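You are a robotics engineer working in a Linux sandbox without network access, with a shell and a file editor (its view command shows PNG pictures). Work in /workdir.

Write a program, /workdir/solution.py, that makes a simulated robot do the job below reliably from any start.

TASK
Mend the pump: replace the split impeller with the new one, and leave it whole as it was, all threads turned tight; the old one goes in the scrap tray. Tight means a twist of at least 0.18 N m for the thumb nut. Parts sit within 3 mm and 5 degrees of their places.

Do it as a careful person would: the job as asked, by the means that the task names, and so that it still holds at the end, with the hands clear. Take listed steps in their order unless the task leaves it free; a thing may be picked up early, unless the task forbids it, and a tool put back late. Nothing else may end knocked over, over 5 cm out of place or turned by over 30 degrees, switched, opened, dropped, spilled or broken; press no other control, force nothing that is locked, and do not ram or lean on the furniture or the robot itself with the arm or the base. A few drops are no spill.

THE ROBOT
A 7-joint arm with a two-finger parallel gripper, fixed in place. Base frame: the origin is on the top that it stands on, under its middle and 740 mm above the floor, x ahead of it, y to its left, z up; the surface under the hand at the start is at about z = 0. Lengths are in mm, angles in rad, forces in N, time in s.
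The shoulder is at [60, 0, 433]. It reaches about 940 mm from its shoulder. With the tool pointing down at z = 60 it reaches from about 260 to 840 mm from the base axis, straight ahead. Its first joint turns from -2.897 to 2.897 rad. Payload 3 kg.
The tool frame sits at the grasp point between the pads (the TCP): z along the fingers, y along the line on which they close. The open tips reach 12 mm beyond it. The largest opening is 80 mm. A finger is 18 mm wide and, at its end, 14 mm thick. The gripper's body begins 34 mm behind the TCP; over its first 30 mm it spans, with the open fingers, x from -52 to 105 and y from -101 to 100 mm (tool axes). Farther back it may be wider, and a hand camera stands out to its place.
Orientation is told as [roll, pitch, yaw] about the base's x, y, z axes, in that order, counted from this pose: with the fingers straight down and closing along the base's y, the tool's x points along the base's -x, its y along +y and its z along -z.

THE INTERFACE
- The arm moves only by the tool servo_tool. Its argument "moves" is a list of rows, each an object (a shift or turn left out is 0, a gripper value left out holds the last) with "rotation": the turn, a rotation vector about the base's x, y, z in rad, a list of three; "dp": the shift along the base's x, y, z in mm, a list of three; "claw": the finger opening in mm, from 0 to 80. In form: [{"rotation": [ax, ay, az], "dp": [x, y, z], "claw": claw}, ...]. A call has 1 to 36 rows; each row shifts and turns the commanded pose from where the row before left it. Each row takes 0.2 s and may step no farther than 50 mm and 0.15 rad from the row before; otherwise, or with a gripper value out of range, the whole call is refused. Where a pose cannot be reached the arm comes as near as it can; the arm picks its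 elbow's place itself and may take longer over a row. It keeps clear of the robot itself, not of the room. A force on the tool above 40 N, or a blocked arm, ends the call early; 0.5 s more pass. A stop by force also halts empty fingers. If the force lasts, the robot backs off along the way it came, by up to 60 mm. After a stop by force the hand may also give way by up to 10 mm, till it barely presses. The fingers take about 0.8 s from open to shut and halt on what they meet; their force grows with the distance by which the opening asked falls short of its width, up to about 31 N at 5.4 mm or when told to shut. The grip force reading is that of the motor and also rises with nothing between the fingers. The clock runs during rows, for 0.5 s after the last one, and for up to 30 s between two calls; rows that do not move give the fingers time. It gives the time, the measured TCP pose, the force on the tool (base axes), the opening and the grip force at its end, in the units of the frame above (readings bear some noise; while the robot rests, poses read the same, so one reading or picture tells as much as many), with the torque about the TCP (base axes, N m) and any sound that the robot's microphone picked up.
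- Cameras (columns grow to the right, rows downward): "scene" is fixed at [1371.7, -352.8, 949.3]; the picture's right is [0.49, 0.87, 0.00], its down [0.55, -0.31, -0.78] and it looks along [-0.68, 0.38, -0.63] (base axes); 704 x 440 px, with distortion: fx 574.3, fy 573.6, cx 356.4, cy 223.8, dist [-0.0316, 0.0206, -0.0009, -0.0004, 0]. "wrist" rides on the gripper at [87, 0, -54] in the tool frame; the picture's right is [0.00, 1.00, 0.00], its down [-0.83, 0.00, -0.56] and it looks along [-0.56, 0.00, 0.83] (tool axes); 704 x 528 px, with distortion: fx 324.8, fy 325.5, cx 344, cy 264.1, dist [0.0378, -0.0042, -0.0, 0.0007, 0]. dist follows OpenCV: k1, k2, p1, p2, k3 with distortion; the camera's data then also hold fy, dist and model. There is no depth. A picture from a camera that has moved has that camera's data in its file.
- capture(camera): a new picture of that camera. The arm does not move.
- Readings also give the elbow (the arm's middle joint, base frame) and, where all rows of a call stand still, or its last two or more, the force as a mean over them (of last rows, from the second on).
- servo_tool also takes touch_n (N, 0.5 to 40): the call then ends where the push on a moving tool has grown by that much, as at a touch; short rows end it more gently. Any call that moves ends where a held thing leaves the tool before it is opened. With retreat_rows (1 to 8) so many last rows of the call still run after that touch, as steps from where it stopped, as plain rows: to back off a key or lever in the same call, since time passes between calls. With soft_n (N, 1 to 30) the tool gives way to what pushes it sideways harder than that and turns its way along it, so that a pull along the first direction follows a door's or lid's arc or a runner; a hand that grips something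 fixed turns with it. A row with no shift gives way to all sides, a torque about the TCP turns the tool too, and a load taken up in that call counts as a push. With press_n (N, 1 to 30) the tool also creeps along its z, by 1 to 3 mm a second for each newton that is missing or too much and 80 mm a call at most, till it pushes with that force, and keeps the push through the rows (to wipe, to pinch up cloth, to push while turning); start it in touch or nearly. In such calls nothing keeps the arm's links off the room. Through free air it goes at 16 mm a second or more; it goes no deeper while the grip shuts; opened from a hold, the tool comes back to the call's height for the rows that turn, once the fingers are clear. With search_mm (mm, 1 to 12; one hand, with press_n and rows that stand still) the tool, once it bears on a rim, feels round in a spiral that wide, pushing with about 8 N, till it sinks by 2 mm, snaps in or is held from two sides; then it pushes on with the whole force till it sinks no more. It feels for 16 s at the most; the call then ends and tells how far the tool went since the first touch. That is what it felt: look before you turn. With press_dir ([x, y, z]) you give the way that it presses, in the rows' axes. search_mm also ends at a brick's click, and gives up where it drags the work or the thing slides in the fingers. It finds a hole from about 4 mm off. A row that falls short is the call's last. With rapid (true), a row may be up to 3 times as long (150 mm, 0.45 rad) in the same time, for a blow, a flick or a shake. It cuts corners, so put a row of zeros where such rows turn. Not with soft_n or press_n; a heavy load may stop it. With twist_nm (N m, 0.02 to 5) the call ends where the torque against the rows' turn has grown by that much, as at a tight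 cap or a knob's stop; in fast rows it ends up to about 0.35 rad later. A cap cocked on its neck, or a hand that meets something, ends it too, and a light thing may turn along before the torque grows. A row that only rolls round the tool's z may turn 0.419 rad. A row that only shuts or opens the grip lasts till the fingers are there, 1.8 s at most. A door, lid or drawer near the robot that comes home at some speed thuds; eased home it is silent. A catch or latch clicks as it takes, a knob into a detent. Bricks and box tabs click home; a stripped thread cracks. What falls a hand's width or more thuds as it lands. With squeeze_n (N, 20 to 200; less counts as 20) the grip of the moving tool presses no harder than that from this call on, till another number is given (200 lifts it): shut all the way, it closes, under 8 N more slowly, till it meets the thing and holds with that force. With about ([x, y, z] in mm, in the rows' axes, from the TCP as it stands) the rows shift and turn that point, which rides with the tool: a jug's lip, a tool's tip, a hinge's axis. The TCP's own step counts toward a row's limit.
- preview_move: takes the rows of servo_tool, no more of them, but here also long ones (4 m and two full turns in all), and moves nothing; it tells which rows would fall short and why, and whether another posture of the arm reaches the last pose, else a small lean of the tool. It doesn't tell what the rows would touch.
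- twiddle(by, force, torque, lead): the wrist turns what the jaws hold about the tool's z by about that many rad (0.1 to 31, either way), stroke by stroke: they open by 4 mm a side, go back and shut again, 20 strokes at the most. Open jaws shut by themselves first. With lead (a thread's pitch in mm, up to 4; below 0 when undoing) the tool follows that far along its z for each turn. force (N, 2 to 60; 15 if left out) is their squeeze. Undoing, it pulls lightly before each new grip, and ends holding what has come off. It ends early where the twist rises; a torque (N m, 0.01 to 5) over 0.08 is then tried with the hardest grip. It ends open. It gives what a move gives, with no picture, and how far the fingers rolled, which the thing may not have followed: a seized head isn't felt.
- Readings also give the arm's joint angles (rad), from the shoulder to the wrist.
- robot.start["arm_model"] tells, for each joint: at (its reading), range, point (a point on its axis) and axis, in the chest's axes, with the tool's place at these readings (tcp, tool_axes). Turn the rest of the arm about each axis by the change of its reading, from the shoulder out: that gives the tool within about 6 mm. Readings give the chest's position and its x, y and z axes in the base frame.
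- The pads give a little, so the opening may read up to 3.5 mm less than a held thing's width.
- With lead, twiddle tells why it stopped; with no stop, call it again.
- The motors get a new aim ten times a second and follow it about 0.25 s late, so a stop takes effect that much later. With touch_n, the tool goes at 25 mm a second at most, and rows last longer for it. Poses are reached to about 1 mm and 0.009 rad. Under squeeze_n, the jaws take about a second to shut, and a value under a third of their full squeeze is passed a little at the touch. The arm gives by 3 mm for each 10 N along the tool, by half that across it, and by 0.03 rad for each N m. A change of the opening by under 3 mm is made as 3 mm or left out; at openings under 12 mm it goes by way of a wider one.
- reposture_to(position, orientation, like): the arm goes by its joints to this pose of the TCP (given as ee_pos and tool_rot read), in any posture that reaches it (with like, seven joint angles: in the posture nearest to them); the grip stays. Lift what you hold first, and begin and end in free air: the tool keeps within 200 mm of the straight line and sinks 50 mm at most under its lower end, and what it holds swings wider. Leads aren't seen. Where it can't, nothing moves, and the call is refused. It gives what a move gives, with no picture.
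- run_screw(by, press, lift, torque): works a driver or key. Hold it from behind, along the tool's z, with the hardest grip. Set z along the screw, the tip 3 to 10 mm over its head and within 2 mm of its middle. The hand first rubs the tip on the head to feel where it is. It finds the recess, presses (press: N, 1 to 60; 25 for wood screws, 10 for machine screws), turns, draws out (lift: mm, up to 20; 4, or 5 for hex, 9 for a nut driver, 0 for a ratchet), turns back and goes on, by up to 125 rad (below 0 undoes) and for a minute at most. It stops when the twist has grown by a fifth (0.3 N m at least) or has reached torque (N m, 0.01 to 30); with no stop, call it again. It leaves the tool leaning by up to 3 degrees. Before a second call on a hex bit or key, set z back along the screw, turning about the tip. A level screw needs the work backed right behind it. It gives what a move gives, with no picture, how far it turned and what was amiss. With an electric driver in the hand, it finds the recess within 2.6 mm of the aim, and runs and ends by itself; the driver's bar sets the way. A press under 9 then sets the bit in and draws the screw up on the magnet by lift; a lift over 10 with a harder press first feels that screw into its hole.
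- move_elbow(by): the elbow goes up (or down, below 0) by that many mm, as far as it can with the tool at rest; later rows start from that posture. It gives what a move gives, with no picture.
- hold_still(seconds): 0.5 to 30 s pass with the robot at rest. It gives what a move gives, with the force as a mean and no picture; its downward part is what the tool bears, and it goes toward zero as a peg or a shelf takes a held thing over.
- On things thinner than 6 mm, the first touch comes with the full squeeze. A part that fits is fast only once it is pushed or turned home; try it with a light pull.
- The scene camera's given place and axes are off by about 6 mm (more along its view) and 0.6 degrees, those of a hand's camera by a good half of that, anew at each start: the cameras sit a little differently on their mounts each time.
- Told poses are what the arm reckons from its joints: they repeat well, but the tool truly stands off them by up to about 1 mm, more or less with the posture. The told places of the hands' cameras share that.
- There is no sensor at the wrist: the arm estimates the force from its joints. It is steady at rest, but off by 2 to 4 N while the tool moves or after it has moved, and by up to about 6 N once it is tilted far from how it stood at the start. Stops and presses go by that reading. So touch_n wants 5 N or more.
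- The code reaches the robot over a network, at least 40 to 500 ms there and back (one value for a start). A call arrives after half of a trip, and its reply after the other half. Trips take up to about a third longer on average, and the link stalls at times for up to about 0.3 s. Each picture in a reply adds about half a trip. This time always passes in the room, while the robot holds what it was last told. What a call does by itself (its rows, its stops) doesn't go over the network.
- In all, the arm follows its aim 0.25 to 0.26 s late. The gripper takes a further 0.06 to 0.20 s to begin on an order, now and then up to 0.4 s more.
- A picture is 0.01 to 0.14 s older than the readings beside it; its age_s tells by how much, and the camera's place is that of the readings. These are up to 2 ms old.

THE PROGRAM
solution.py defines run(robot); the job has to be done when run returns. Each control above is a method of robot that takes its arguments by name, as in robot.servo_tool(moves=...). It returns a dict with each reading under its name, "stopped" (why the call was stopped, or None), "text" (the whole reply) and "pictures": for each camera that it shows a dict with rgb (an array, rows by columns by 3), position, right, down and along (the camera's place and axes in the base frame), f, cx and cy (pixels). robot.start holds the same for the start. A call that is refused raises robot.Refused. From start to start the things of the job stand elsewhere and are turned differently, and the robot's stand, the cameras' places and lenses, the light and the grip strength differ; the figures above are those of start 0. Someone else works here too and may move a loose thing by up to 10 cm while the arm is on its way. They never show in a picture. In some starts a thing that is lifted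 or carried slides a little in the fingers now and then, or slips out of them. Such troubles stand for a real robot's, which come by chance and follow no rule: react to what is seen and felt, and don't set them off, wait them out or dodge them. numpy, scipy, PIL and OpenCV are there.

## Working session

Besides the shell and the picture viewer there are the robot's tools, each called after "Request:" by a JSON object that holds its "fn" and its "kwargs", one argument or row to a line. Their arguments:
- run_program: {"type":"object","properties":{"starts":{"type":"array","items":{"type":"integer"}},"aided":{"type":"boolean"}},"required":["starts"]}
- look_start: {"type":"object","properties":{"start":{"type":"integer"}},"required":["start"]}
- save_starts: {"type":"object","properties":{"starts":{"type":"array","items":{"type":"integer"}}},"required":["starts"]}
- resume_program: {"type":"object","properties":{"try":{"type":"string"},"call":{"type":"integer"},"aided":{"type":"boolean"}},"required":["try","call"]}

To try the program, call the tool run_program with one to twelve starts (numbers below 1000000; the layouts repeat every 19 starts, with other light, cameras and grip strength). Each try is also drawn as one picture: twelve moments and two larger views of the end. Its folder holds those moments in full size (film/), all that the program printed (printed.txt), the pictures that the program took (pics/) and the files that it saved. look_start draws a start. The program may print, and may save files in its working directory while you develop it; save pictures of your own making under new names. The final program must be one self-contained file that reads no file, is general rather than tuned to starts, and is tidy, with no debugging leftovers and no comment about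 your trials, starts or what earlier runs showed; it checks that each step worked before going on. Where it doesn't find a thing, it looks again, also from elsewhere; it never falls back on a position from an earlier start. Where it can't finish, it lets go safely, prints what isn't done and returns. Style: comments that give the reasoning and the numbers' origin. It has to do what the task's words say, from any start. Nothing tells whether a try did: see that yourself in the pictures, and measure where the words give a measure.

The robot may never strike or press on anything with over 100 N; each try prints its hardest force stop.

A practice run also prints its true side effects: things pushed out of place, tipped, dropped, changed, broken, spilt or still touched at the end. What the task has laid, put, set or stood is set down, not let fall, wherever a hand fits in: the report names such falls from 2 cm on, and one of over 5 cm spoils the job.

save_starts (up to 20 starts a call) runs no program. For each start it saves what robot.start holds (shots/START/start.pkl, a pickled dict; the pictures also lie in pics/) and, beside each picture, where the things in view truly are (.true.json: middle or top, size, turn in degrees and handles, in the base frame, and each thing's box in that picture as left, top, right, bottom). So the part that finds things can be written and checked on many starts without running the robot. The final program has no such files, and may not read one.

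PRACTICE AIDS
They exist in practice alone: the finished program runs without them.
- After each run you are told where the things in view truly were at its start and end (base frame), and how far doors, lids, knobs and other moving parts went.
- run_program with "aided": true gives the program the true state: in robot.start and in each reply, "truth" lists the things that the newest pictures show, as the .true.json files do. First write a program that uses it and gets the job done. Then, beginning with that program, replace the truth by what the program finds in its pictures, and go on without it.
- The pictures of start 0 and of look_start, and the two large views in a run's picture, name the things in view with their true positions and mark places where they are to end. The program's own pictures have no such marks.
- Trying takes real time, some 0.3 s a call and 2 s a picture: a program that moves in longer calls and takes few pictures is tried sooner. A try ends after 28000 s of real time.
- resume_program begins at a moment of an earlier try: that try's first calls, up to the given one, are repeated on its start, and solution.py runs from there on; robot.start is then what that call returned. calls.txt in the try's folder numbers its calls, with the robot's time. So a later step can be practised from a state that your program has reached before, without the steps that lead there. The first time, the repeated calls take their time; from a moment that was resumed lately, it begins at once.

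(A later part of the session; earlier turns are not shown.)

Request:
{"fn": "run_program", "kwargs": {
  "starts": [1036,1037,1038,1039,1040,1041,1042,1043,1044,1045,1046,1047]
}}

```text
start 1036: the program ran to its end; ended at 879 s after 380 calls; force stops 0; side effects: none; picture: runs/053_start1036/film.png
truly, at the start (base frame, mm): new impeller middle [513.0, 268.0, 11.0], turned -40.0 degrees; pump chamber middle [507.0, 145.0, 83.0], turned 0.0 degrees; inlet cover middle [500.0, 145.0, 106.0], turned 0.0 degrees; thumb nut middle [528.0, 173.0, 118.0], turned 0.0 degrees; thumb nut middle [472.0, 117.0, 118.0], turned 0.0 degrees; scrap tray top [770.0, 21.0, 4.0], turned 162.0 degrees; green cotton reel middle [320.0, -185.0, 28.0], turned -3.0 degrees; purple cotton reel middle [680.0, -105.0, 28.0], turned -1.0 degrees
truly, at the end (base frame, mm): new impeller middle [500.0, 145.0, 84.0], turned 0.0 degrees; pump chamber middle [507.0, 145.0, 83.0], turned 0.0 degrees; inlet cover middle [500.0, 145.0, 106.0], turned 0.0 degrees; thumb nut middle [528.0, 173.0, 118.0], turned -81.0 degrees; thumb nut middle [472.0, 117.0, 118.0], turned -67.0 degrees; split impeller middle [768.0, 21.0, 15.0], turned -20.0 degrees; scrap tray top [770.0, 21.0, 4.0], turned 162.0 degrees; pump leaflet middle [502.0, 430.0, 133.0], turned -3.0 degrees; purple cotton reel middle [680.0, -105.0, 28.0], turned -1.0 degrees; scrap tray middle [770.0, 21.0, 15.0], turned 162.0 degrees
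A thumb nut is tight, at 0.28 N m.
A thumb nut is tight, at 0.26 N m.
The pump is mended.

start 1037: the program ran to its end; ended at 754 s after 373 calls; force stops 0; side effects: none; picture: runs/053_start1037/film.png
truly, at the start (base frame, mm): new impeller middle [571.0, 55.0, 11.0], turned 77.0 degrees; pump chamber middle [457.0, 145.0, 83.0], turned 0.0 degrees; inlet cover middle [450.0, 145.0, 106.0], turned 0.0 degrees; thumb nut middle [478.0, 173.0, 118.0], turned 0.0 degrees; thumb nut middle [422.0, 117.0, 118.0], turned 0.0 degrees; split impeller middle [450.0, 145.0, 84.0], turned 0.0 degrees; scrap tray top [614.0, 205.0, 4.0], turned -59.0 degrees; pump leaflet middle [446.0, 460.0, 133.0], turned 1.0 degrees; scrap tray middle [614.0, 205.0, 15.0], turned -59.0 degrees
truly, at the end (base frame, mm): new impeller middle [450.0, 145.0, 84.0], turned 120.0 degrees; pump chamber middle [458.0, 145.0, 83.0], turned 0.0 degrees; inlet cover middle [451.0, 145.0, 106.0], turned 0.0 degrees; thumb nut middle [478.0, 173.0, 118.0], turned -117.0 degrees; thumb nut middle [422.0, 117.0, 118.0], turned 168.0 degrees; split impeller middle [615.0, 203.0, 15.0], turned 20.0 degrees; scrap tray top [614.0, 205.0, 4.0], turned -59.0 degrees; scrap tray middle [614.0, 205.0, 15.0], turned -59.0 degrees; pump leaflet middle [446.0, 460.0, 133.0], turned 1.0 degrees; purple cotton reel middle [630.0, -105.0, 28.0], turned -1.0 degrees
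A thumb nut is tight, at 0.33 N m.
A thumb nut is tight, at 0.48 N m.
The pump is mended.

start 1038: the program ran to its end; ended at 772 s after 361 calls; force stops 0; side effects: none; picture: runs/053_start1038/film.png
truly, at the start (base frame, mm): new impeller middle [516.0, 199.0, 11.0], turned -76.0 degrees; pump chamber middle [457.0, 95.0, 83.0], turned 0.0 degrees; inlet cover middle [450.0, 95.0, 106.0], turned 0.0 degrees; thumb nut middle [478.0, 123.0, 118.0], turned 0.0 degrees; thumb nut middle [422.0, 67.0, 118.0], turned 0.0 degrees; scrap tray top [700.0, 155.0, 4.0], turned 0.0 degrees; pump leaflet middle [373.0, 379.0, 133.0], turned 9.0 degrees
truly, at the end (base frame, mm): new impeller middle [450.0, 95.0, 84.0], turned -120.0 degrees; pump chamber middle [457.0, 95.0, 83.0], turned 0.0 degrees; inlet cover middle [450.0, 95.0, 106.0], turned 0.0 degrees; thumb nut middle [478.0, 123.0, 118.0], turned -106.0 degrees; thumb nut middle [422.0, 67.0, 118.0], turned -71.0 degrees; split impeller middle [701.0, 155.0, 15.0], turned 0.0 degrees; scrap tray top [700.0, 155.0, 4.0], turned 0.0 degrees; pump leaflet middle [373.0, 379.0, 133.0], turned 9.0 degrees; scrap tray middle [700.0, 155.0, 15.0], turned 0.0 degrees; purple cotton reel middle [630.0, -155.0, 28.0], turned -1.0 degrees
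A thumb nut is tight, at 0.22 N m.
A thumb nut is tight, at 0.44 N m.
The pump is mended.

start 1039: the program ran to its end; ended at 751 s after 376 calls; force stops 0; side effects: none; picture: runs/053_start1039/film.png
truly, at the start (base frame, mm): new impeller middle [444.0, 456.0, 11.0], turned 76.0 degrees; pump chamber middle [362.0, 355.0, 83.0], turned 45.0 degrees; inlet cover middle [357.0, 350.0, 106.0], turned 45.0 degrees; thumb nut middle [357.0, 390.0, 118.0], turned 45.0 degrees; thumb nut middle [357.0, 310.0, 118.0], turned 45.0 degrees; split impeller middle [357.0, 350.0, 84.0], turned 45.0 degrees; scrap tray top [491.0, 569.0, 4.0], turned 45.0 degrees
truly, at the end (base frame, mm): new impeller middle [357.0, 350.0, 84.0], turned 106.0 degrees; pump chamber middle [362.0, 355.0, 83.0], turned 45.0 degrees; inlet cover middle [357.0, 351.0, 106.0], turned 45.0 degrees; thumb nut middle [357.0, 390.0, 118.0], turned -78.0 degrees; thumb nut middle [357.0, 310.0, 118.0], turned -111.0 degrees; split impeller middle [492.0, 569.0, 15.0], turned 41.0 degrees; scrap tray top [491.0, 569.0, 4.0], turned 45.0 degrees; pump leaflet middle [186.0, 610.0, 133.0], turned 48.0 degrees; scrap tray middle [491.0, 569.0, 15.0], turned 45.0 degrees; purple cotton reel middle [661.0, 301.0, 28.0], turned 44.0 degrees
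A thumb nut is tight, at 0.33 N m.
A thumb nut is tight, at 0.23 N m.
The pump is mended.

start 1040: the program ran to its end; ended at 811 s after 394 calls; force stops 0; side effects: none; picture: runs/053_start1040/film.png
truly, at the start (base frame, mm): new impeller middle [621.0, 107.0, 11.0], turned -60.0 degrees; pump chamber middle [507.0, 145.0, 83.0], turned 0.0 degrees; inlet cover middle [500.0, 145.0, 106.0], turned 0.0 degrees; thumb nut middle [528.0, 173.0, 118.0], turned 0.0 degrees; thumb nut middle [472.0, 117.0, 118.0], turned 0.0 degrees; scrap tray top [683.0, -16.0, 4.0], turned -178.0 degrees; pump leaflet middle [566.0, 320.0, 133.0], turned -1.0 degrees
truly, at the end (base frame, mm): new impeller middle [500.0, 145.0, 84.0], turned 0.0 degrees; pump chamber middle [507.0, 145.0, 83.0], turned 0.0 degrees; inlet cover middle [501.0, 145.0, 106.0], turned 0.0 degrees; thumb nut middle [528.0, 173.0, 118.0], turned 179.0 degrees; thumb nut middle [472.0, 117.0, 118.0], turned -163.0 degrees; split impeller middle [683.0, -18.0, 15.0], turned -120.0 degrees; scrap tray top [683.0, -16.0, 4.0], turned -178.0 degrees; pump leaflet middle [566.0, 320.0, 133.0], turned -1.0 degrees; scrap tray middle [683.0, -16.0, 15.0], turned -178.0 degrees; purple cotton reel middle [680.0, -105.0, 28.0], turned -1.0 degrees
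Trying again, because the chamber clings to the cover.
A thumb nut is tight, at 0.33 N m.
A thumb nut is tight, at 0.64 N m.
The pump is mended.

start 1041: the program ran to its end; ended at 780 s after 380 calls; force stops 0; side effects: none; picture: runs/053_start1041/film.png
truly, at the start (base frame, mm): new impeller middle [493.0, 154.0, 11.0], turned 120.0 degrees; pump chamber middle [357.0, 145.0, 83.0], turned 0.0 degrees; inlet cover middle [350.0, 145.0, 106.0], turned 0.0 degrees; thumb nut middle [378.0, 173.0, 118.0], turned 0.0 degrees; thumb nut middle [322.0, 117.0, 118.0], turned 0.0 degrees; split impeller middle [350.0, 145.0, 84.0], turned 0.0 degrees; scrap tray top [489.0, 12.0, 4.0], turned 146.0 degrees; pump leaflet middle [427.0, 392.0, 133.0], turned -12.0 degrees
truly, at the end (base frame, mm): new impeller middle [350.0, 145.0, 84.0], turned -179.0 degrees; pump chamber middle [356.0, 145.0, 83.0], turned 0.0 degrees; inlet cover middle [351.0, 145.0, 106.0], turned 0.0 degrees; thumb nut middle [378.0, 173.0, 118.0], turned -71.0 degrees; thumb nut middle [322.0, 117.0, 118.0], turned -143.0 degrees; split impeller middle [490.0, 14.0, 15.0], turned -61.0 degrees; scrap tray top [489.0, 12.0, 4.0], turned 146.0 degrees; pump leaflet middle [427.0, 392.0, 133.0], turned -12.0 degrees; scrap tray middle [489.0, 12.0, 15.0], turned 146.0 degrees; purple cotton reel middle [530.0, -105.0, 28.0], turned -1.0 degrees
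A thumb nut is tight, at 0.39 N m.
A thumb nut is tight, at 0.32 N m.
The pump is mended.

start 1042: the program ran to its end; ended at 724 s after 371 calls; force stops 0; side effects: none; picture: runs/053_start1042/film.png
truly, at the start (base frame, mm): new impeller middle [655.0, 200.0, 11.0], turned -121.0 degrees; pump chamber middle [557.0, 95.0, 83.0], turned 0.0 degrees; inlet cover middle [550.0, 95.0, 106.0], turned 0.0 degrees; thumb nut middle [578.0, 123.0, 118.0], turned 0.0 degrees; thumb nut middle [522.0, 66.0, 118.0], turned 0.0 degrees; scrap tray top [800.0, 155.0, 4.0], turned 0.0 degrees; pump leaflet middle [621.0, 400.0, 133.0], turned -2.0 degrees; green cotton reel middle [370.0, -235.0, 28.0], turned -3.0 degrees; scrap tray middle [800.0, 155.0, 15.0], turned 0.0 degrees
truly, at the end (base frame, mm): new impeller middle [550.0, 95.0, 84.0], turned -120.0 degrees; pump chamber middle [557.0, 95.0, 83.0], turned 0.0 degrees; inlet cover middle [550.0, 95.0, 106.0], turned 0.0 degrees; thumb nut middle [578.0, 123.0, 118.0], turned -106.0 degrees; thumb nut middle [522.0, 66.0, 118.0], turned -132.0 degrees; split impeller middle [799.0, 154.0, 15.0], turned 0.0 degrees; scrap tray top [800.0, 155.0, 4.0], turned 0.0 degrees; pump leaflet middle [621.0, 400.0, 133.0], turned -2.0 degrees; scrap tray middle [800.0, 155.0, 15.0], turned 0.0 degrees; purple cotton reel middle [730.0, -155.0, 28.0], turned -1.0 degrees
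A thumb nut is tight, at 0.49 N m.
A thumb nut is tight, at 0.37 N m.
The pump is mended.

start 1043: the program ran to its end; ended at 993 s after 612 calls; force stops 0; side effects: none; picture: runs/053_start1043/film.png
truly, at the start (base frame, mm): new impeller middle [266.0, 586.0, 11.0], turned 76.0 degrees; pump chamber middle [155.0, 457.0, 83.0], turned 90.0 degrees; inlet cover middle [155.0, 450.0, 106.0], turned 90.0 degrees; thumb nut middle [127.0, 478.0, 118.0], turned 90.0 degrees; thumb nut middle [183.0, 422.0, 118.0], turned 90.0 degrees; split impeller middle [155.0, 450.0, 84.0], turned 90.0 degrees; scrap tray top [95.0, 700.0, 4.0], turned 90.0 degrees; purple cotton reel middle [405.0, 630.0, 28.0], turned 89.0 degrees; green cotton reel middle [485.0, 270.0, 28.0], turned 87.0 degrees; pump leaflet middle [-75.0, 547.0, 133.0], turned 91.0 degrees; scrap tray middle [95.0, 700.0, 15.0], turned 90.0 degrees
truly, at the end (base frame, mm): new impeller middle [155.0, 450.0, 84.0], turned 90.0 degrees; pump chamber middle [155.0, 456.0, 83.0], turned 90.0 degrees; inlet cover middle [154.0, 450.0, 106.0], turned 90.0 degrees; thumb nut middle [127.0, 478.0, 118.0], turned -48.0 degrees; thumb nut middle [183.0, 422.0, 118.0], turned 86.0 degrees; split impeller middle [93.0, 698.0, 15.0], turned 139.0 degrees; scrap tray top [95.0, 700.0, 4.0], turned 90.0 degrees; pump leaflet middle [-75.0, 547.0, 133.0], turned 91.0 degrees; scrap tray middle [95.0, 700.0, 15.0], turned 90.0 degrees; purple cotton reel middle [405.0, 630.0, 28.0], turned 89.0 degrees
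Trying again, because the thumb nut does not get tight.
A thumb nut is tight, at 0.21 N m.
A thumb nut is tight, at 0.52 N m.
The pump is mended.

start 1044: the program ran to its end; ended at 1072 s after 474 calls; force stops 0; side effects: none; picture: runs/053_start1044/film.png
truly, at the start (base frame, mm): new impeller middle [642.0, 43.0, 11.0], turned 16.0 degrees; pump chamber middle [457.0, 145.0, 83.0], turned 0.0 degrees; inlet cover middle [450.0, 145.0, 106.0], turned 0.0 degrees; thumb nut middle [478.0, 173.0, 118.0], turned 0.0 degrees; thumb nut middle [422.0, 117.0, 118.0], turned 0.0 degrees; scrap tray top [610.0, 216.0, 4.0], turned -57.0 degrees; purple cotton reel middle [630.0, -105.0, 28.0], turned -1.0 degrees; green cotton reel middle [270.0, -185.0, 28.0], turned -3.0 degrees
truly, at the end (base frame, mm): new impeller middle [450.0, 145.0, 84.0], turned 0.0 degrees; pump chamber middle [457.0, 145.0, 83.0], turned 0.0 degrees; inlet cover middle [450.0, 146.0, 106.0], turned 0.0 degrees; thumb nut middle [478.0, 173.0, 118.0], turned -125.0 degrees; thumb nut middle [422.0, 117.0, 118.0], turned -96.0 degrees; split impeller middle [607.0, 215.0, 15.0], turned 20.0 degrees; scrap tray top [610.0, 216.0, 4.0], turned -57.0 degrees; scrap tray middle [610.0, 216.0, 15.0], turned -57.0 degrees; pump leaflet middle [536.0, 468.0, 133.0], turned 0.0 degrees; purple cotton reel middle [630.0, -105.0, 28.0], turned -1.0 degrees
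Trying again, because the arm did not get where it was sent (stopped in row 5: the held thing left the tool; the commanded pose is now the measured one).
Trying again, because the arm did not get where it was sent (stopped in row 7: the held thing left the tool; the commanded pose is now the measured one).
Trying again, because the arm did not get where it was sent (stopped in row 4: the held thing left the tool; the commanded pose is now the measured one).
Trying again, because the arm did not get where it was sent (stopped in row 8: the held thing left the tool; the commanded pose is now the measured one).
A thumb nut is tight, at 0.29 N m.
A thumb nut is tight, at 0.34 N m.
The pump is mended.

start 1045: the program ran to its end; ended at 1023 s after 476 calls; force stops 0; side effects: none; picture: runs/053_start1045/film.png
truly, at the start (base frame, mm): new impeller middle [421.0, 57.0, 11.0], turned 112.0 degrees; pump chamber middle [557.0, 145.0, 83.0], turned 0.0 degrees; inlet cover middle [550.0, 145.0, 106.0], turned 0.0 degrees; thumb nut middle [578.0, 173.0, 118.0], turned 0.0 degrees; thumb nut middle [522.0, 117.0, 118.0], turned 0.0 degrees; scrap tray top [694.0, 194.0, 4.0], turned 112.0 degrees; green cotton reel middle [370.0, -185.0, 28.0], turned -3.0 degrees; purple cotton reel middle [730.0, -105.0, 28.0], turned -1.0 degrees
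truly, at the end (base frame, mm): new impeller middle [550.0, 145.0, 84.0], turned 120.0 degrees; pump chamber middle [557.0, 145.0, 83.0], turned 0.0 degrees; inlet cover middle [550.0, 145.0, 106.0], turned 0.0 degrees; thumb nut middle [578.0, 173.0, 118.0], turned 111.0 degrees; thumb nut middle [522.0, 117.0, 118.0], turned -152.0 degrees; split impeller middle [695.0, 191.0, 15.0], turned 0.0 degrees; scrap tray top [694.0, 194.0, 4.0], turned 112.0 degrees; scrap tray middle [694.0, 194.0, 15.0], turned 112.0 degrees; pump leaflet middle [636.0, 464.0, 133.0], turned -2.0 degrees; purple cotton reel middle [730.0, -105.0, 28.0], turned -1.0 degrees
Trying again, because the arm did not get where it was sent (stopped in row 11: the held thing left the tool; the commanded pose is now the measured one).
Trying again, because the arm did not get where it was sent (stopped in row 15: the held thing left the tool; the commanded pose is now the measured one).
A thumb nut is tight, at 0.33 N m.
A thumb nut is tight, at 0.24 N m.
The pump is mended.

start 1046: the program ran to its end; ended at 844 s after 385 calls; force stops 0; side effects: none; picture: runs/053_start1046/film.png
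truly, at the start (base frame, mm): new impeller middle [161.0, 731.0, 11.0], turned 164.0 degrees; pump chamber middle [195.0, 593.0, 83.0], turned -90.0 degrees; inlet cover middle [195.0, 600.0, 106.0], turned -90.0 degrees; thumb nut middle [223.0, 572.0, 118.0], turned -90.0 degrees; thumb nut middle [166.0, 628.0, 118.0], turned -90.0 degrees; scrap tray top [216.0, 437.0, 4.0], turned 94.0 degrees; scrap tray middle [216.0, 437.0, 15.0], turned 94.0 degrees; purple cotton reel middle [-55.0, 420.0, 28.0], turned -91.0 degrees
truly, at the end (base frame, mm): new impeller middle [195.0, 600.0, 84.0], turned 90.0 degrees; pump chamber middle [195.0, 594.0, 83.0], turned -90.0 degrees; inlet cover middle [195.0, 600.0, 106.0], turned -90.0 degrees; thumb nut middle [223.0, 572.0, 118.0], turned -14.0 degrees; thumb nut middle [166.0, 628.0, 118.0], turned 169.0 degrees; split impeller middle [216.0, 432.0, 15.0], turned -100.0 degrees; scrap tray top [216.0, 437.0, 4.0], turned 94.0 degrees; pump leaflet middle [432.0, 709.0, 133.0], turned -84.0 degrees; scrap tray middle [216.0, 437.0, 15.0], turned 94.0 degrees; purple cotton reel middle [-55.0, 420.0, 28.0], turned -91.0 degrees
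Trying again, because the arm did not get where it was sent (stopped in row 6: the held thing left the tool; the commanded pose is now the measured one).
A thumb nut is tight, at 0.33 N m.
A thumb nut is tight, at 0.40 N m.
The pump is mended.

start 1047: the program ran to its end; ended at 772 s after 380 calls; force stops 0; side effects: none; picture: runs/053_start1047/film.png
truly, at the start (base frame, mm): new impeller middle [543.0, 120.0, 11.0], turned -51.0 degrees; pump chamber middle [457.0, 245.0, 83.0], turned 0.0 degrees; inlet cover middle [450.0, 245.0, 106.0], turned 0.0 degrees; thumb nut middle [478.0, 273.0, 118.0], turned 0.0 degrees; thumb nut middle [422.0, 217.0, 118.0], turned 0.0 degrees; scrap tray top [703.0, 223.0, 4.0], turned 164.0 degrees; pump leaflet middle [489.0, 534.0, 133.0], turned 6.0 degrees
truly, at the end (base frame, mm): new impeller middle [450.0, 245.0, 84.0], turned -60.0 degrees; pump chamber middle [457.0, 245.0, 83.0], turned 0.0 degrees; inlet cover middle [450.0, 245.0, 106.0], turned 0.0 degrees; thumb nut middle [478.0, 273.0, 118.0], turned -121.0 degrees; thumb nut middle [422.0, 217.0, 118.0], turned -111.0 degrees; split impeller middle [702.0, 223.0, 15.0], turned -20.0 degrees; scrap tray top [703.0, 223.0, 4.0], turned 164.0 degrees; pump leaflet middle [489.0, 534.0, 133.0], turned 6.0 degrees; scrap tray middle [703.0, 223.0, 15.0], turned 164.0 degrees; purple cotton reel middle [630.0, -5.0, 28.0], turned -1.0 degrees
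A thumb nut is tight, at 0.26 N m.
A thumb nut is tight, at 0.33 N m.
The pump is mended.
```

```bash
cd /workdir && ls runs/053_start1043 | head; awk '{print $1,$2,$4}' runs/053_start1043/calls.txt | awk 'BEGIN{p=""} {if($3!=p || $3!="servo_tool") printf "%s:%s(%s) ", $1,substr($3,1,4),$2; p=$3}' | tail -c 1800; echo; cat dev/yawq.py; cat dev/torq2.py
```

```text
calls.txt
film
film.png
pics
printed.txt
solution.py
.8) 52:capt(157.2) 53:serv(159.7) 57:capt(164.4) 58:serv(165.9) 60:capt(173.6) 61:serv(174.9) 63:capt(177.2) 64:serv(178.6) 93:capt(261.2) 94:serv(263.6) 98:capt(268.2) 99:serv(269.2) 101:capt(272.5) 102:serv(273.8) 106:capt(278.4) 107:serv(279.7) 110:capt(281.9) 111:serv(283.5) 113:capt(289.2) 114:serv(291.6) 118:capt(296.5) 119:serv(297.9) 121:capt(301.4) 122:serv(302.7) 124:capt(305.0) 125:serv(306.3) 129:capt(316.9) 130:serv(319.3) 134:capt(323.9) 135:serv(325.3) 137:capt(329.0) 138:serv(330.3) 140:capt(332.6) 141:serv(333.9) 144:prev(339.8) 145:serv(346.3) 146:capt(346.4) 147:prev(347.5) 148:serv(349.5) 152:capt(354.0) 153:serv(356.1) 155:capt(359.2) 156:serv(360.6) 159:capt(364.0) 160:serv(365.4) 164:capt(372.8) 165:serv(374.3) 166:capt(374.3) 167:serv(375.8) 175:capt(386.7) 176:serv(388.4) 178:capt(392.8) 179:serv(394.1) 181:capt(396.3) 182:serv(397.6) 188:capt(409.0) 189:serv(410.4) 192:capt(412.8) 193:serv(414.2) 199:capt(424.1) 200:serv(425.8) 202:capt(429.3) 203:serv(430.6) 207:capt(435.2) 208:serv(436.5) 213:capt(446.7) 214:serv(448.1) 218:capt(453.7) 219:serv(455.0) 221:capt(458.1) 222:serv(459.4) 226:capt(463.9) 227:serv(465.2) 234:capt(480.9) 235:serv(482.3) 244:hold(500.0) 245:serv(502.4) 418:capt(706.7) 419:serv(711.1) 420:capt(711.2) 421:serv(715.6) 422:capt(715.7) 423:serv(720.1) 424:capt(720.1) 425:serv(732.1) 427:capt(735.2) 428:serv(736.6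) 431:capt(740.0) 432:serv(741.3) 436:hold(747.5) 437:serv(748.9) 524:capt(826.9) 525:serv(828.1) 527:capt(833.3) 528:serv(834.6) 530:capt(836.8) 531:serv(838.1) 538:capt(852.4) 539:serv(853.8) 541:capt(855.0) 542:serv(856.5) 550:hold(873.3) 551:serv(875.7) 603:capt(969.4) 604:serv(975.8) 605:capt(975.8) 606:serv(980.2) 607:capt(980.3) 608:serv(984.6) 609:capt(984.7) 610:serv(989.1) 611:capt(989.2) 612:serv(993.2) 
import re,sys,glob
import numpy as np
for f in sorted(glob.glob(f'/workdir/runs/{sys.argv[1]}*/log.txt')):
    Y=[]; on=False
    for l in open(f):
        if re.match(r' *tighten\(', l): on=True; Y=[]; idle=None
        if not on: continue
        if 'hold_still' in l: idle=float(re.search(r' Mz (-?[\d.]+)', l).group(1))
        m=re.match(r' *YAW (\S+) Mz (\S+)', l)
        if m: Y.append((float(m.group(1)), float(m.group(2))-idle))
        m=re.search(r'LOOK.*thumb nut.*yaw (\S+)', l)
        if m and Y:
            y=np.degrees(np.unwrap(np.radians([a for a,_ in Y]+[float(m.group(1))])))
            print(f.split('/')[-2][9:], len(Y), 'dyaw', ' '.join(f'{-d:.0f}' for d in np.diff(y)[8:]), '| Mz', ' '.join(f'{100*b:.0f}' for _,b in Y[9:])); on=False
import re,sys,glob,cv2
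import numpy as np
fs=sorted(f for p in sys.argv[1:] for f in glob.glob(f'/workdir/runs/{p}*/log.txt'))
tiles=[]; ALL=[]
for f in fs:
    on=False
    for l in open(f):
        if re.match(r' *tighten\(', l): on=True; T=[]; idle=None; S=[]
        if on:
            m=re.search(r' Mz (-?[\d.]+)', l)
            if m and 'hold_still' in l: idle=float(m.group(1))
            elif m and idle is not None and ' w 2' in l:
                if re.match(r' *>\d+  1 ', l): T.append(float(m.group(1))-idle)
                else: S.append((len(T), float(m.group(1))-idle))
            if 'check_home' in l:
                on=False; im=np.full((190,220,3),255,np.uint8); xy=lambda a,b:(int(10+a*6),int(145-b*190))
                cv2.line(im,xy(0,0),xy(34,0),(0,0,0)); cv2.line(im,xy(0,.18),xy(34,.18),(0,160,0))
                cv2.polylines(im,[np.array([xy(a,b) for a,b in enumerate(T)])],False,(200,0,0))
                for a,b in S: cv2.circle(im,xy(a-.5,b),2,(0,0,255),-1)
                cv2.putText(im,f.split('/')[-2][9:]+f' idle {idle}',(3,12),0,.4,(0,0,0)); cv2.rectangle(im,(0,0),(219,189),(128,)*3); tiles.append(im); ALL.append(T[:26])
tiles=tiles[:24]; tiles+=[tiles[0]*0]*(-len(tiles)%6)
cv2.imwrite('/workdir/dev/m.png',np.vstack([np.hstack(tiles[k:k+6]) for k in range(0,len(tiles),6)]))
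A=np.array([a for a in ALL if len(a)==26]); np.set_printoptions(precision=2,suppress=True,linewidth=200); print(A.mean(0)); print(A.std(0)); print(np.sort(A[:,-8:].mean(1)-A[:,:8].mean(1)))
```

View /workdir/runs/053_start1044/film.png

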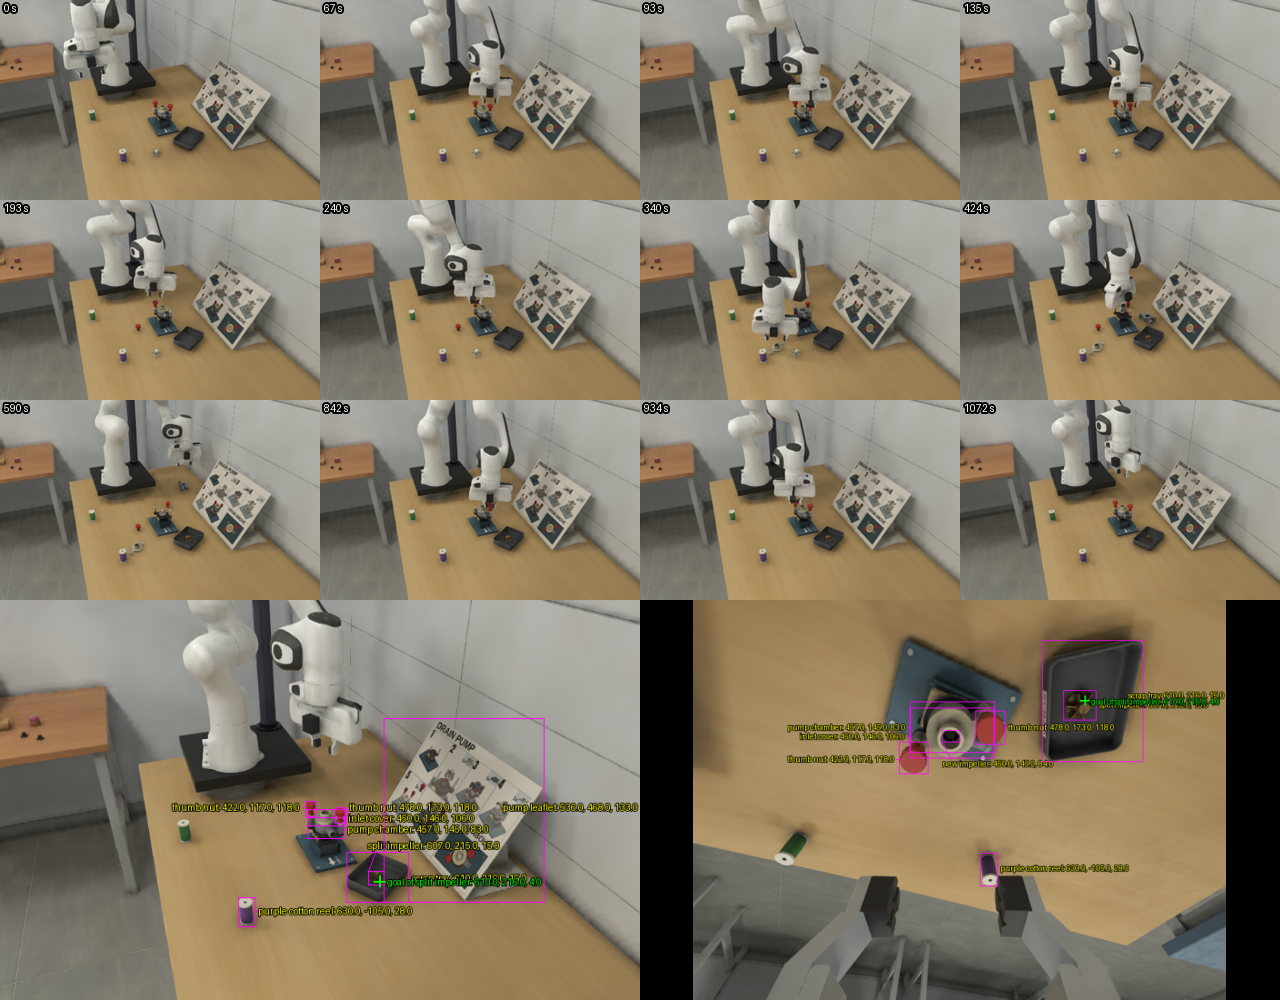

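```bash
cd /workdir && cmp solution.py final_v9.py && echo same && wc -l solution.py && ls
```

```text
same
1808 solution.py
build.sh
dev
final_v7.py
final_v9.py
pics
runs
shots
solution.py
src
src_v1
src_v2
src_v3
src_v4
src_v5
src_v6
src_v7
src_v8
src_v9
start0
```

```bash
cd /workdir && ls runs | tail -15; d=runs/053_start1043; ls $d; cat $d/printed.txt; sed -n 236,260p $d/calls.txt | cut -c1-260
```

```text
050_start238
051_start238
052_start246
053_start1036
053_start1037
053_start1038
053_start1039
053_start1040
053_start1041
053_start1042
053_start1043
053_start1044
053_start1045
053_start1046
053_start1047
calls.txt
film
film.png
pics
printed.txt
solution.py
Trying again, because the thumb nut does not get tight.
A thumb nut is tight, at 0.21 N m.
A thumb nut is tight, at 0.52 N m.
The pump is mended.
236 483.5 s servo_tool
237 484.7 s servo_tool
238 486.8 s servo_tool
239 492.0 s servo_tool
240 494.0 s servo_tool
241 495.1 s servo_tool
242 496.3 s servo_tool
243 497.5 s servo_tool
244 500.0 s hold_still
245 502.4 s servo_tool
246 505.2 s servo_tool
247 508.6 s servo_tool
248 511.6 s servo_tool
249 514.8 s servo_tool
250 517.7 s servo_tool
251 520.9 s servo_tool
252 523.7 s servo_tool
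253 526.5 s servo_tool
254 529.4 s servo_tool
255 532.6 s servo_tool
256 535.6 s servo_tool
257 538.4 s servo_tool
258 541.3 s servo_tool
259 544.5 s servo_tool
260 547.5 s servo_tool
```

```bash
cd /workdir && grep -n "def \|^class " solution.py | sed -n 1,200p
```

```text
27:def pose(position=(0, 0, 0), turn=(0, 0, 0)):
35:def upright(x=0.0, y=0.0, z=0.0, yaw=0.0):
39:def inverse(T):
43:def apply(T, points):
47:def turn_of(T):
51:def yaw_of(T):
55:def tilt_of(T):
59:def lean_of(tool):
64:def levelled(T):
68:def wrap(angle, period=2 * np.pi):
72:def shifted(T, shift):
77:def raised(T, by):
81:def backed(tool, by):
86:def gap(A, B):
91:def angle_between(A, B):
99:def circle(radius, z, x=0.0, y=0.0):
106:def line(a, b):
115:def outline(corners, z):
120:class Solid:
124:    def __init__(self, round_, frame, half, edges, colour):
128:    def curves(self, eye):
144:    def corners(self):
150:    def hides(self, eye, points):
162:    def distance(self, points):
170:    def skin(self, step):
180:def cylinder(radius, z0, z1, at=np.eye(4), edges='tbs', colour=None):
184:def box(low, high, at=np.eye(4), edges='tbs', colour=None):
189:class Shape:
190:    def __init__(self, solids, marks=()):
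193:    def at(self, T):
197:    def __add__(self, other):
200:    def curves(self, eye):
204:    def corners(self):
207:    def hides(self, eye, points):
213:    def distance(self, points):
216:    def skin(self, step):
246:def ears(height, colour):
253:def impeller(colour):
299:def fingers(opening, spare=0.0):
318:class View:
321:    def __init__(self, picture, hand=NOTHING, mount=np.eye(4), wood=None):
335:    def eye(self):
338:    def table_tone(self, known):
352:    def project(self, points, camera=None):
360:    def onto(self, pixels, z):
366:    def sample(self, image, points):
372:    def silhouette(self, shape, rim=0):
379:    def likeness(self, colour):
390:    def edges_near(self, pixels, normals, reach):
404:    def match_edges(self, shape, others, reach):
420:def best_first(rated):
425:def fit(shape, guess, spread, views, others=NOTHING, reaches=(8, 5, 3, 2, 1.5), axes=None, mount_spread=None):
436:    def state(x):
464:def colour_match(shape, views, others=NOTHING):
475:def pump_guesses(views):
496:def footprint(points):
503:def looks_of(colour, points, views, known):
509:def bare_table(views):
519:def clutter(views, known):
522:    def is_filled(points):
535:def find_leaflet(views, bare, top):
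559:def slide_over(view, shape, evidence):
576:def meet(views, pixels, z, spread):
585:def try_outline(thing, T, spread, evidence):
593:def refine_outline(thing, guess, spread, evidence):
602:def outline_guesses(thing, lies, spread, area, views, known, blind):
635:class Trouble(Exception):
639:class DeadEnd(Trouble):
654:def stance(tool):
664:def twist_of(tool):
668:def bearing(place):
673:def tool_at(radius, direction, height, twist, lean_x=0.0, lean_y=0.0):
678:def wrist_of(tool):
685:def within_reach(tool):
692:def kept_out(tool):
700:def rows_along(poses, stride=40.0, turn=0.14):
710:def between(A, B):
725:def clearance(tool, opening, points, load=NOTHING):
739:class Arm:
740:    def __init__(self, robot):
744:    def read(self, reply):
749:    def run(self, rows, **options):
761:    def can_reach(self, tool):
769:    def follow(self, *legs, stride=40.0):
780:    def reset_posture(self, tool):
789:    def rise(self, by):
792:    def trim(self, goal):
799:    def feel(self, goal, stride=2.5, touch=12):
806:    def sink(self, goal, **options):
816:    def idle_torque(self):
820:    def grip(self, opening):
823:    def roll(self, angle, rise=0.0, first=(), step=0.4, **options):
840:class Thing:
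843:    def __init__(self, name, shape, colour, period):
850:    def rested(self, T, place):
854:    def lies(self, tilt=0, floor=0.0):
862:class Part(Thing):
869:    def __init__(self, name, shape, colour, period, seat, entry, head, foot,
875:    def grasps(self, ways, pitch=0.0, offsets=((0, 0),), by_ear=False):
887:    def end_grasps(self, back):
892:    def allows(self, grasp):
898:class Bench:
901:    def __init__(self, robot):
925:    def placed(self, without=None):
928:    def load(self):
932:    def known(self, without=None):
941:    def obstacles(self, without=None):
944:    def is_on_pump(self, thing):
947:    def off_seat(self, part):
951:    def is_home(self, part):
957:    def is_in_tray(self, thing):
963:    def station(self, place):
968:    def routes(self, start, goal):
977:    def travel(self, goal):
994:    def unwind(self):
1007:    def look(self, hiding=NOTHING):
1016:    def look_round(self, place, height):
1032:    def map_table(self, views):
1039:    def stations(self):
1044:    def survey(self):
1083:    def calibrate(self, guesses, views, reaches):
1097:    def guesses(self, thing, views, known, fallen):
1122:    def spot(self, thing, views, fallen=False):
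1124:        def rated(guesses):
1155:    def search(self, thing):
1177:    def match(self, thing, views, guesses, spread, axes=None):
1194:    def refit_pump(self, views):
1206:    def sight(self, thing, views):
1221:    def sight_held(self, view):
1250:class Hands(Bench):
1253:    def __init__(self, robot):
1260:    def room_at(self, tool, width, points, spare=SPARE):
1274:    def is_untried(self, tool):
1277:    def roomiest(self, groups, points, allowed=lambda choice: True):
1280:        def first_in_reach(options):
1294:    def choose_grasp(self, part, goals):
1304:        def lists():
1322:    def pushes(self, part, points):
1347:    def choose_goal(self, lists, allowed=lambda goal: True):
1352:    def choose_place(self, part, places):
1356:        def leads_on(goal):
1363:        def lists(angles):
1377:    def free_spots(self):
1397:    def holds(self):
1401:    def check_grip(self, part):
1405:    def nudge(self, part):
1421:    def reach(self, part, choose):
1424:        def has_moved(by):
1449:    def loosen_cover(self):
1463:    def pick(self, part, goals):
1484:    def carry(self, part, goal, above):
1490:    def let_go(self, part):
1498:    def set_down(self, part, place):
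1511:    def place_under(self, part, goal):
1514:    def is_clear(self, place, radius, colour, view):
1519:    def park(self, part):
1534:    def scrap(self, part):
1556:    def seats(self, part):
1560:    def offer(self, part, seat):
1578:    def check_home(self, part, seat, views):
1589:    def seat(self, part, seat):
1603:    def hand_at_nut(self, nut, lift, twist):
1608:    def swing(self, nut):
1619:    def reach_nut(self, nut, twist):
1625:    def stroke(self, nut, lift, start, end):
1636:    def unscrew(self, nut):
1651:    def screw_on(self, nut):
1666:    def tighten(self, nut, lift):
1699:class Job(Hands):
1704:    def take(self, part, goals=()):
1713:    def take_off(self, part):
1718:    def throw_out(self, part):
1725:    def put_on(self, part):
1746:    def back_off(self, part):
1757:    def persist(self, step, part):
1770:    def inspect(self):
1776:    def leave(self):
1784:    def mend(self):
1802:def run(robot):
```

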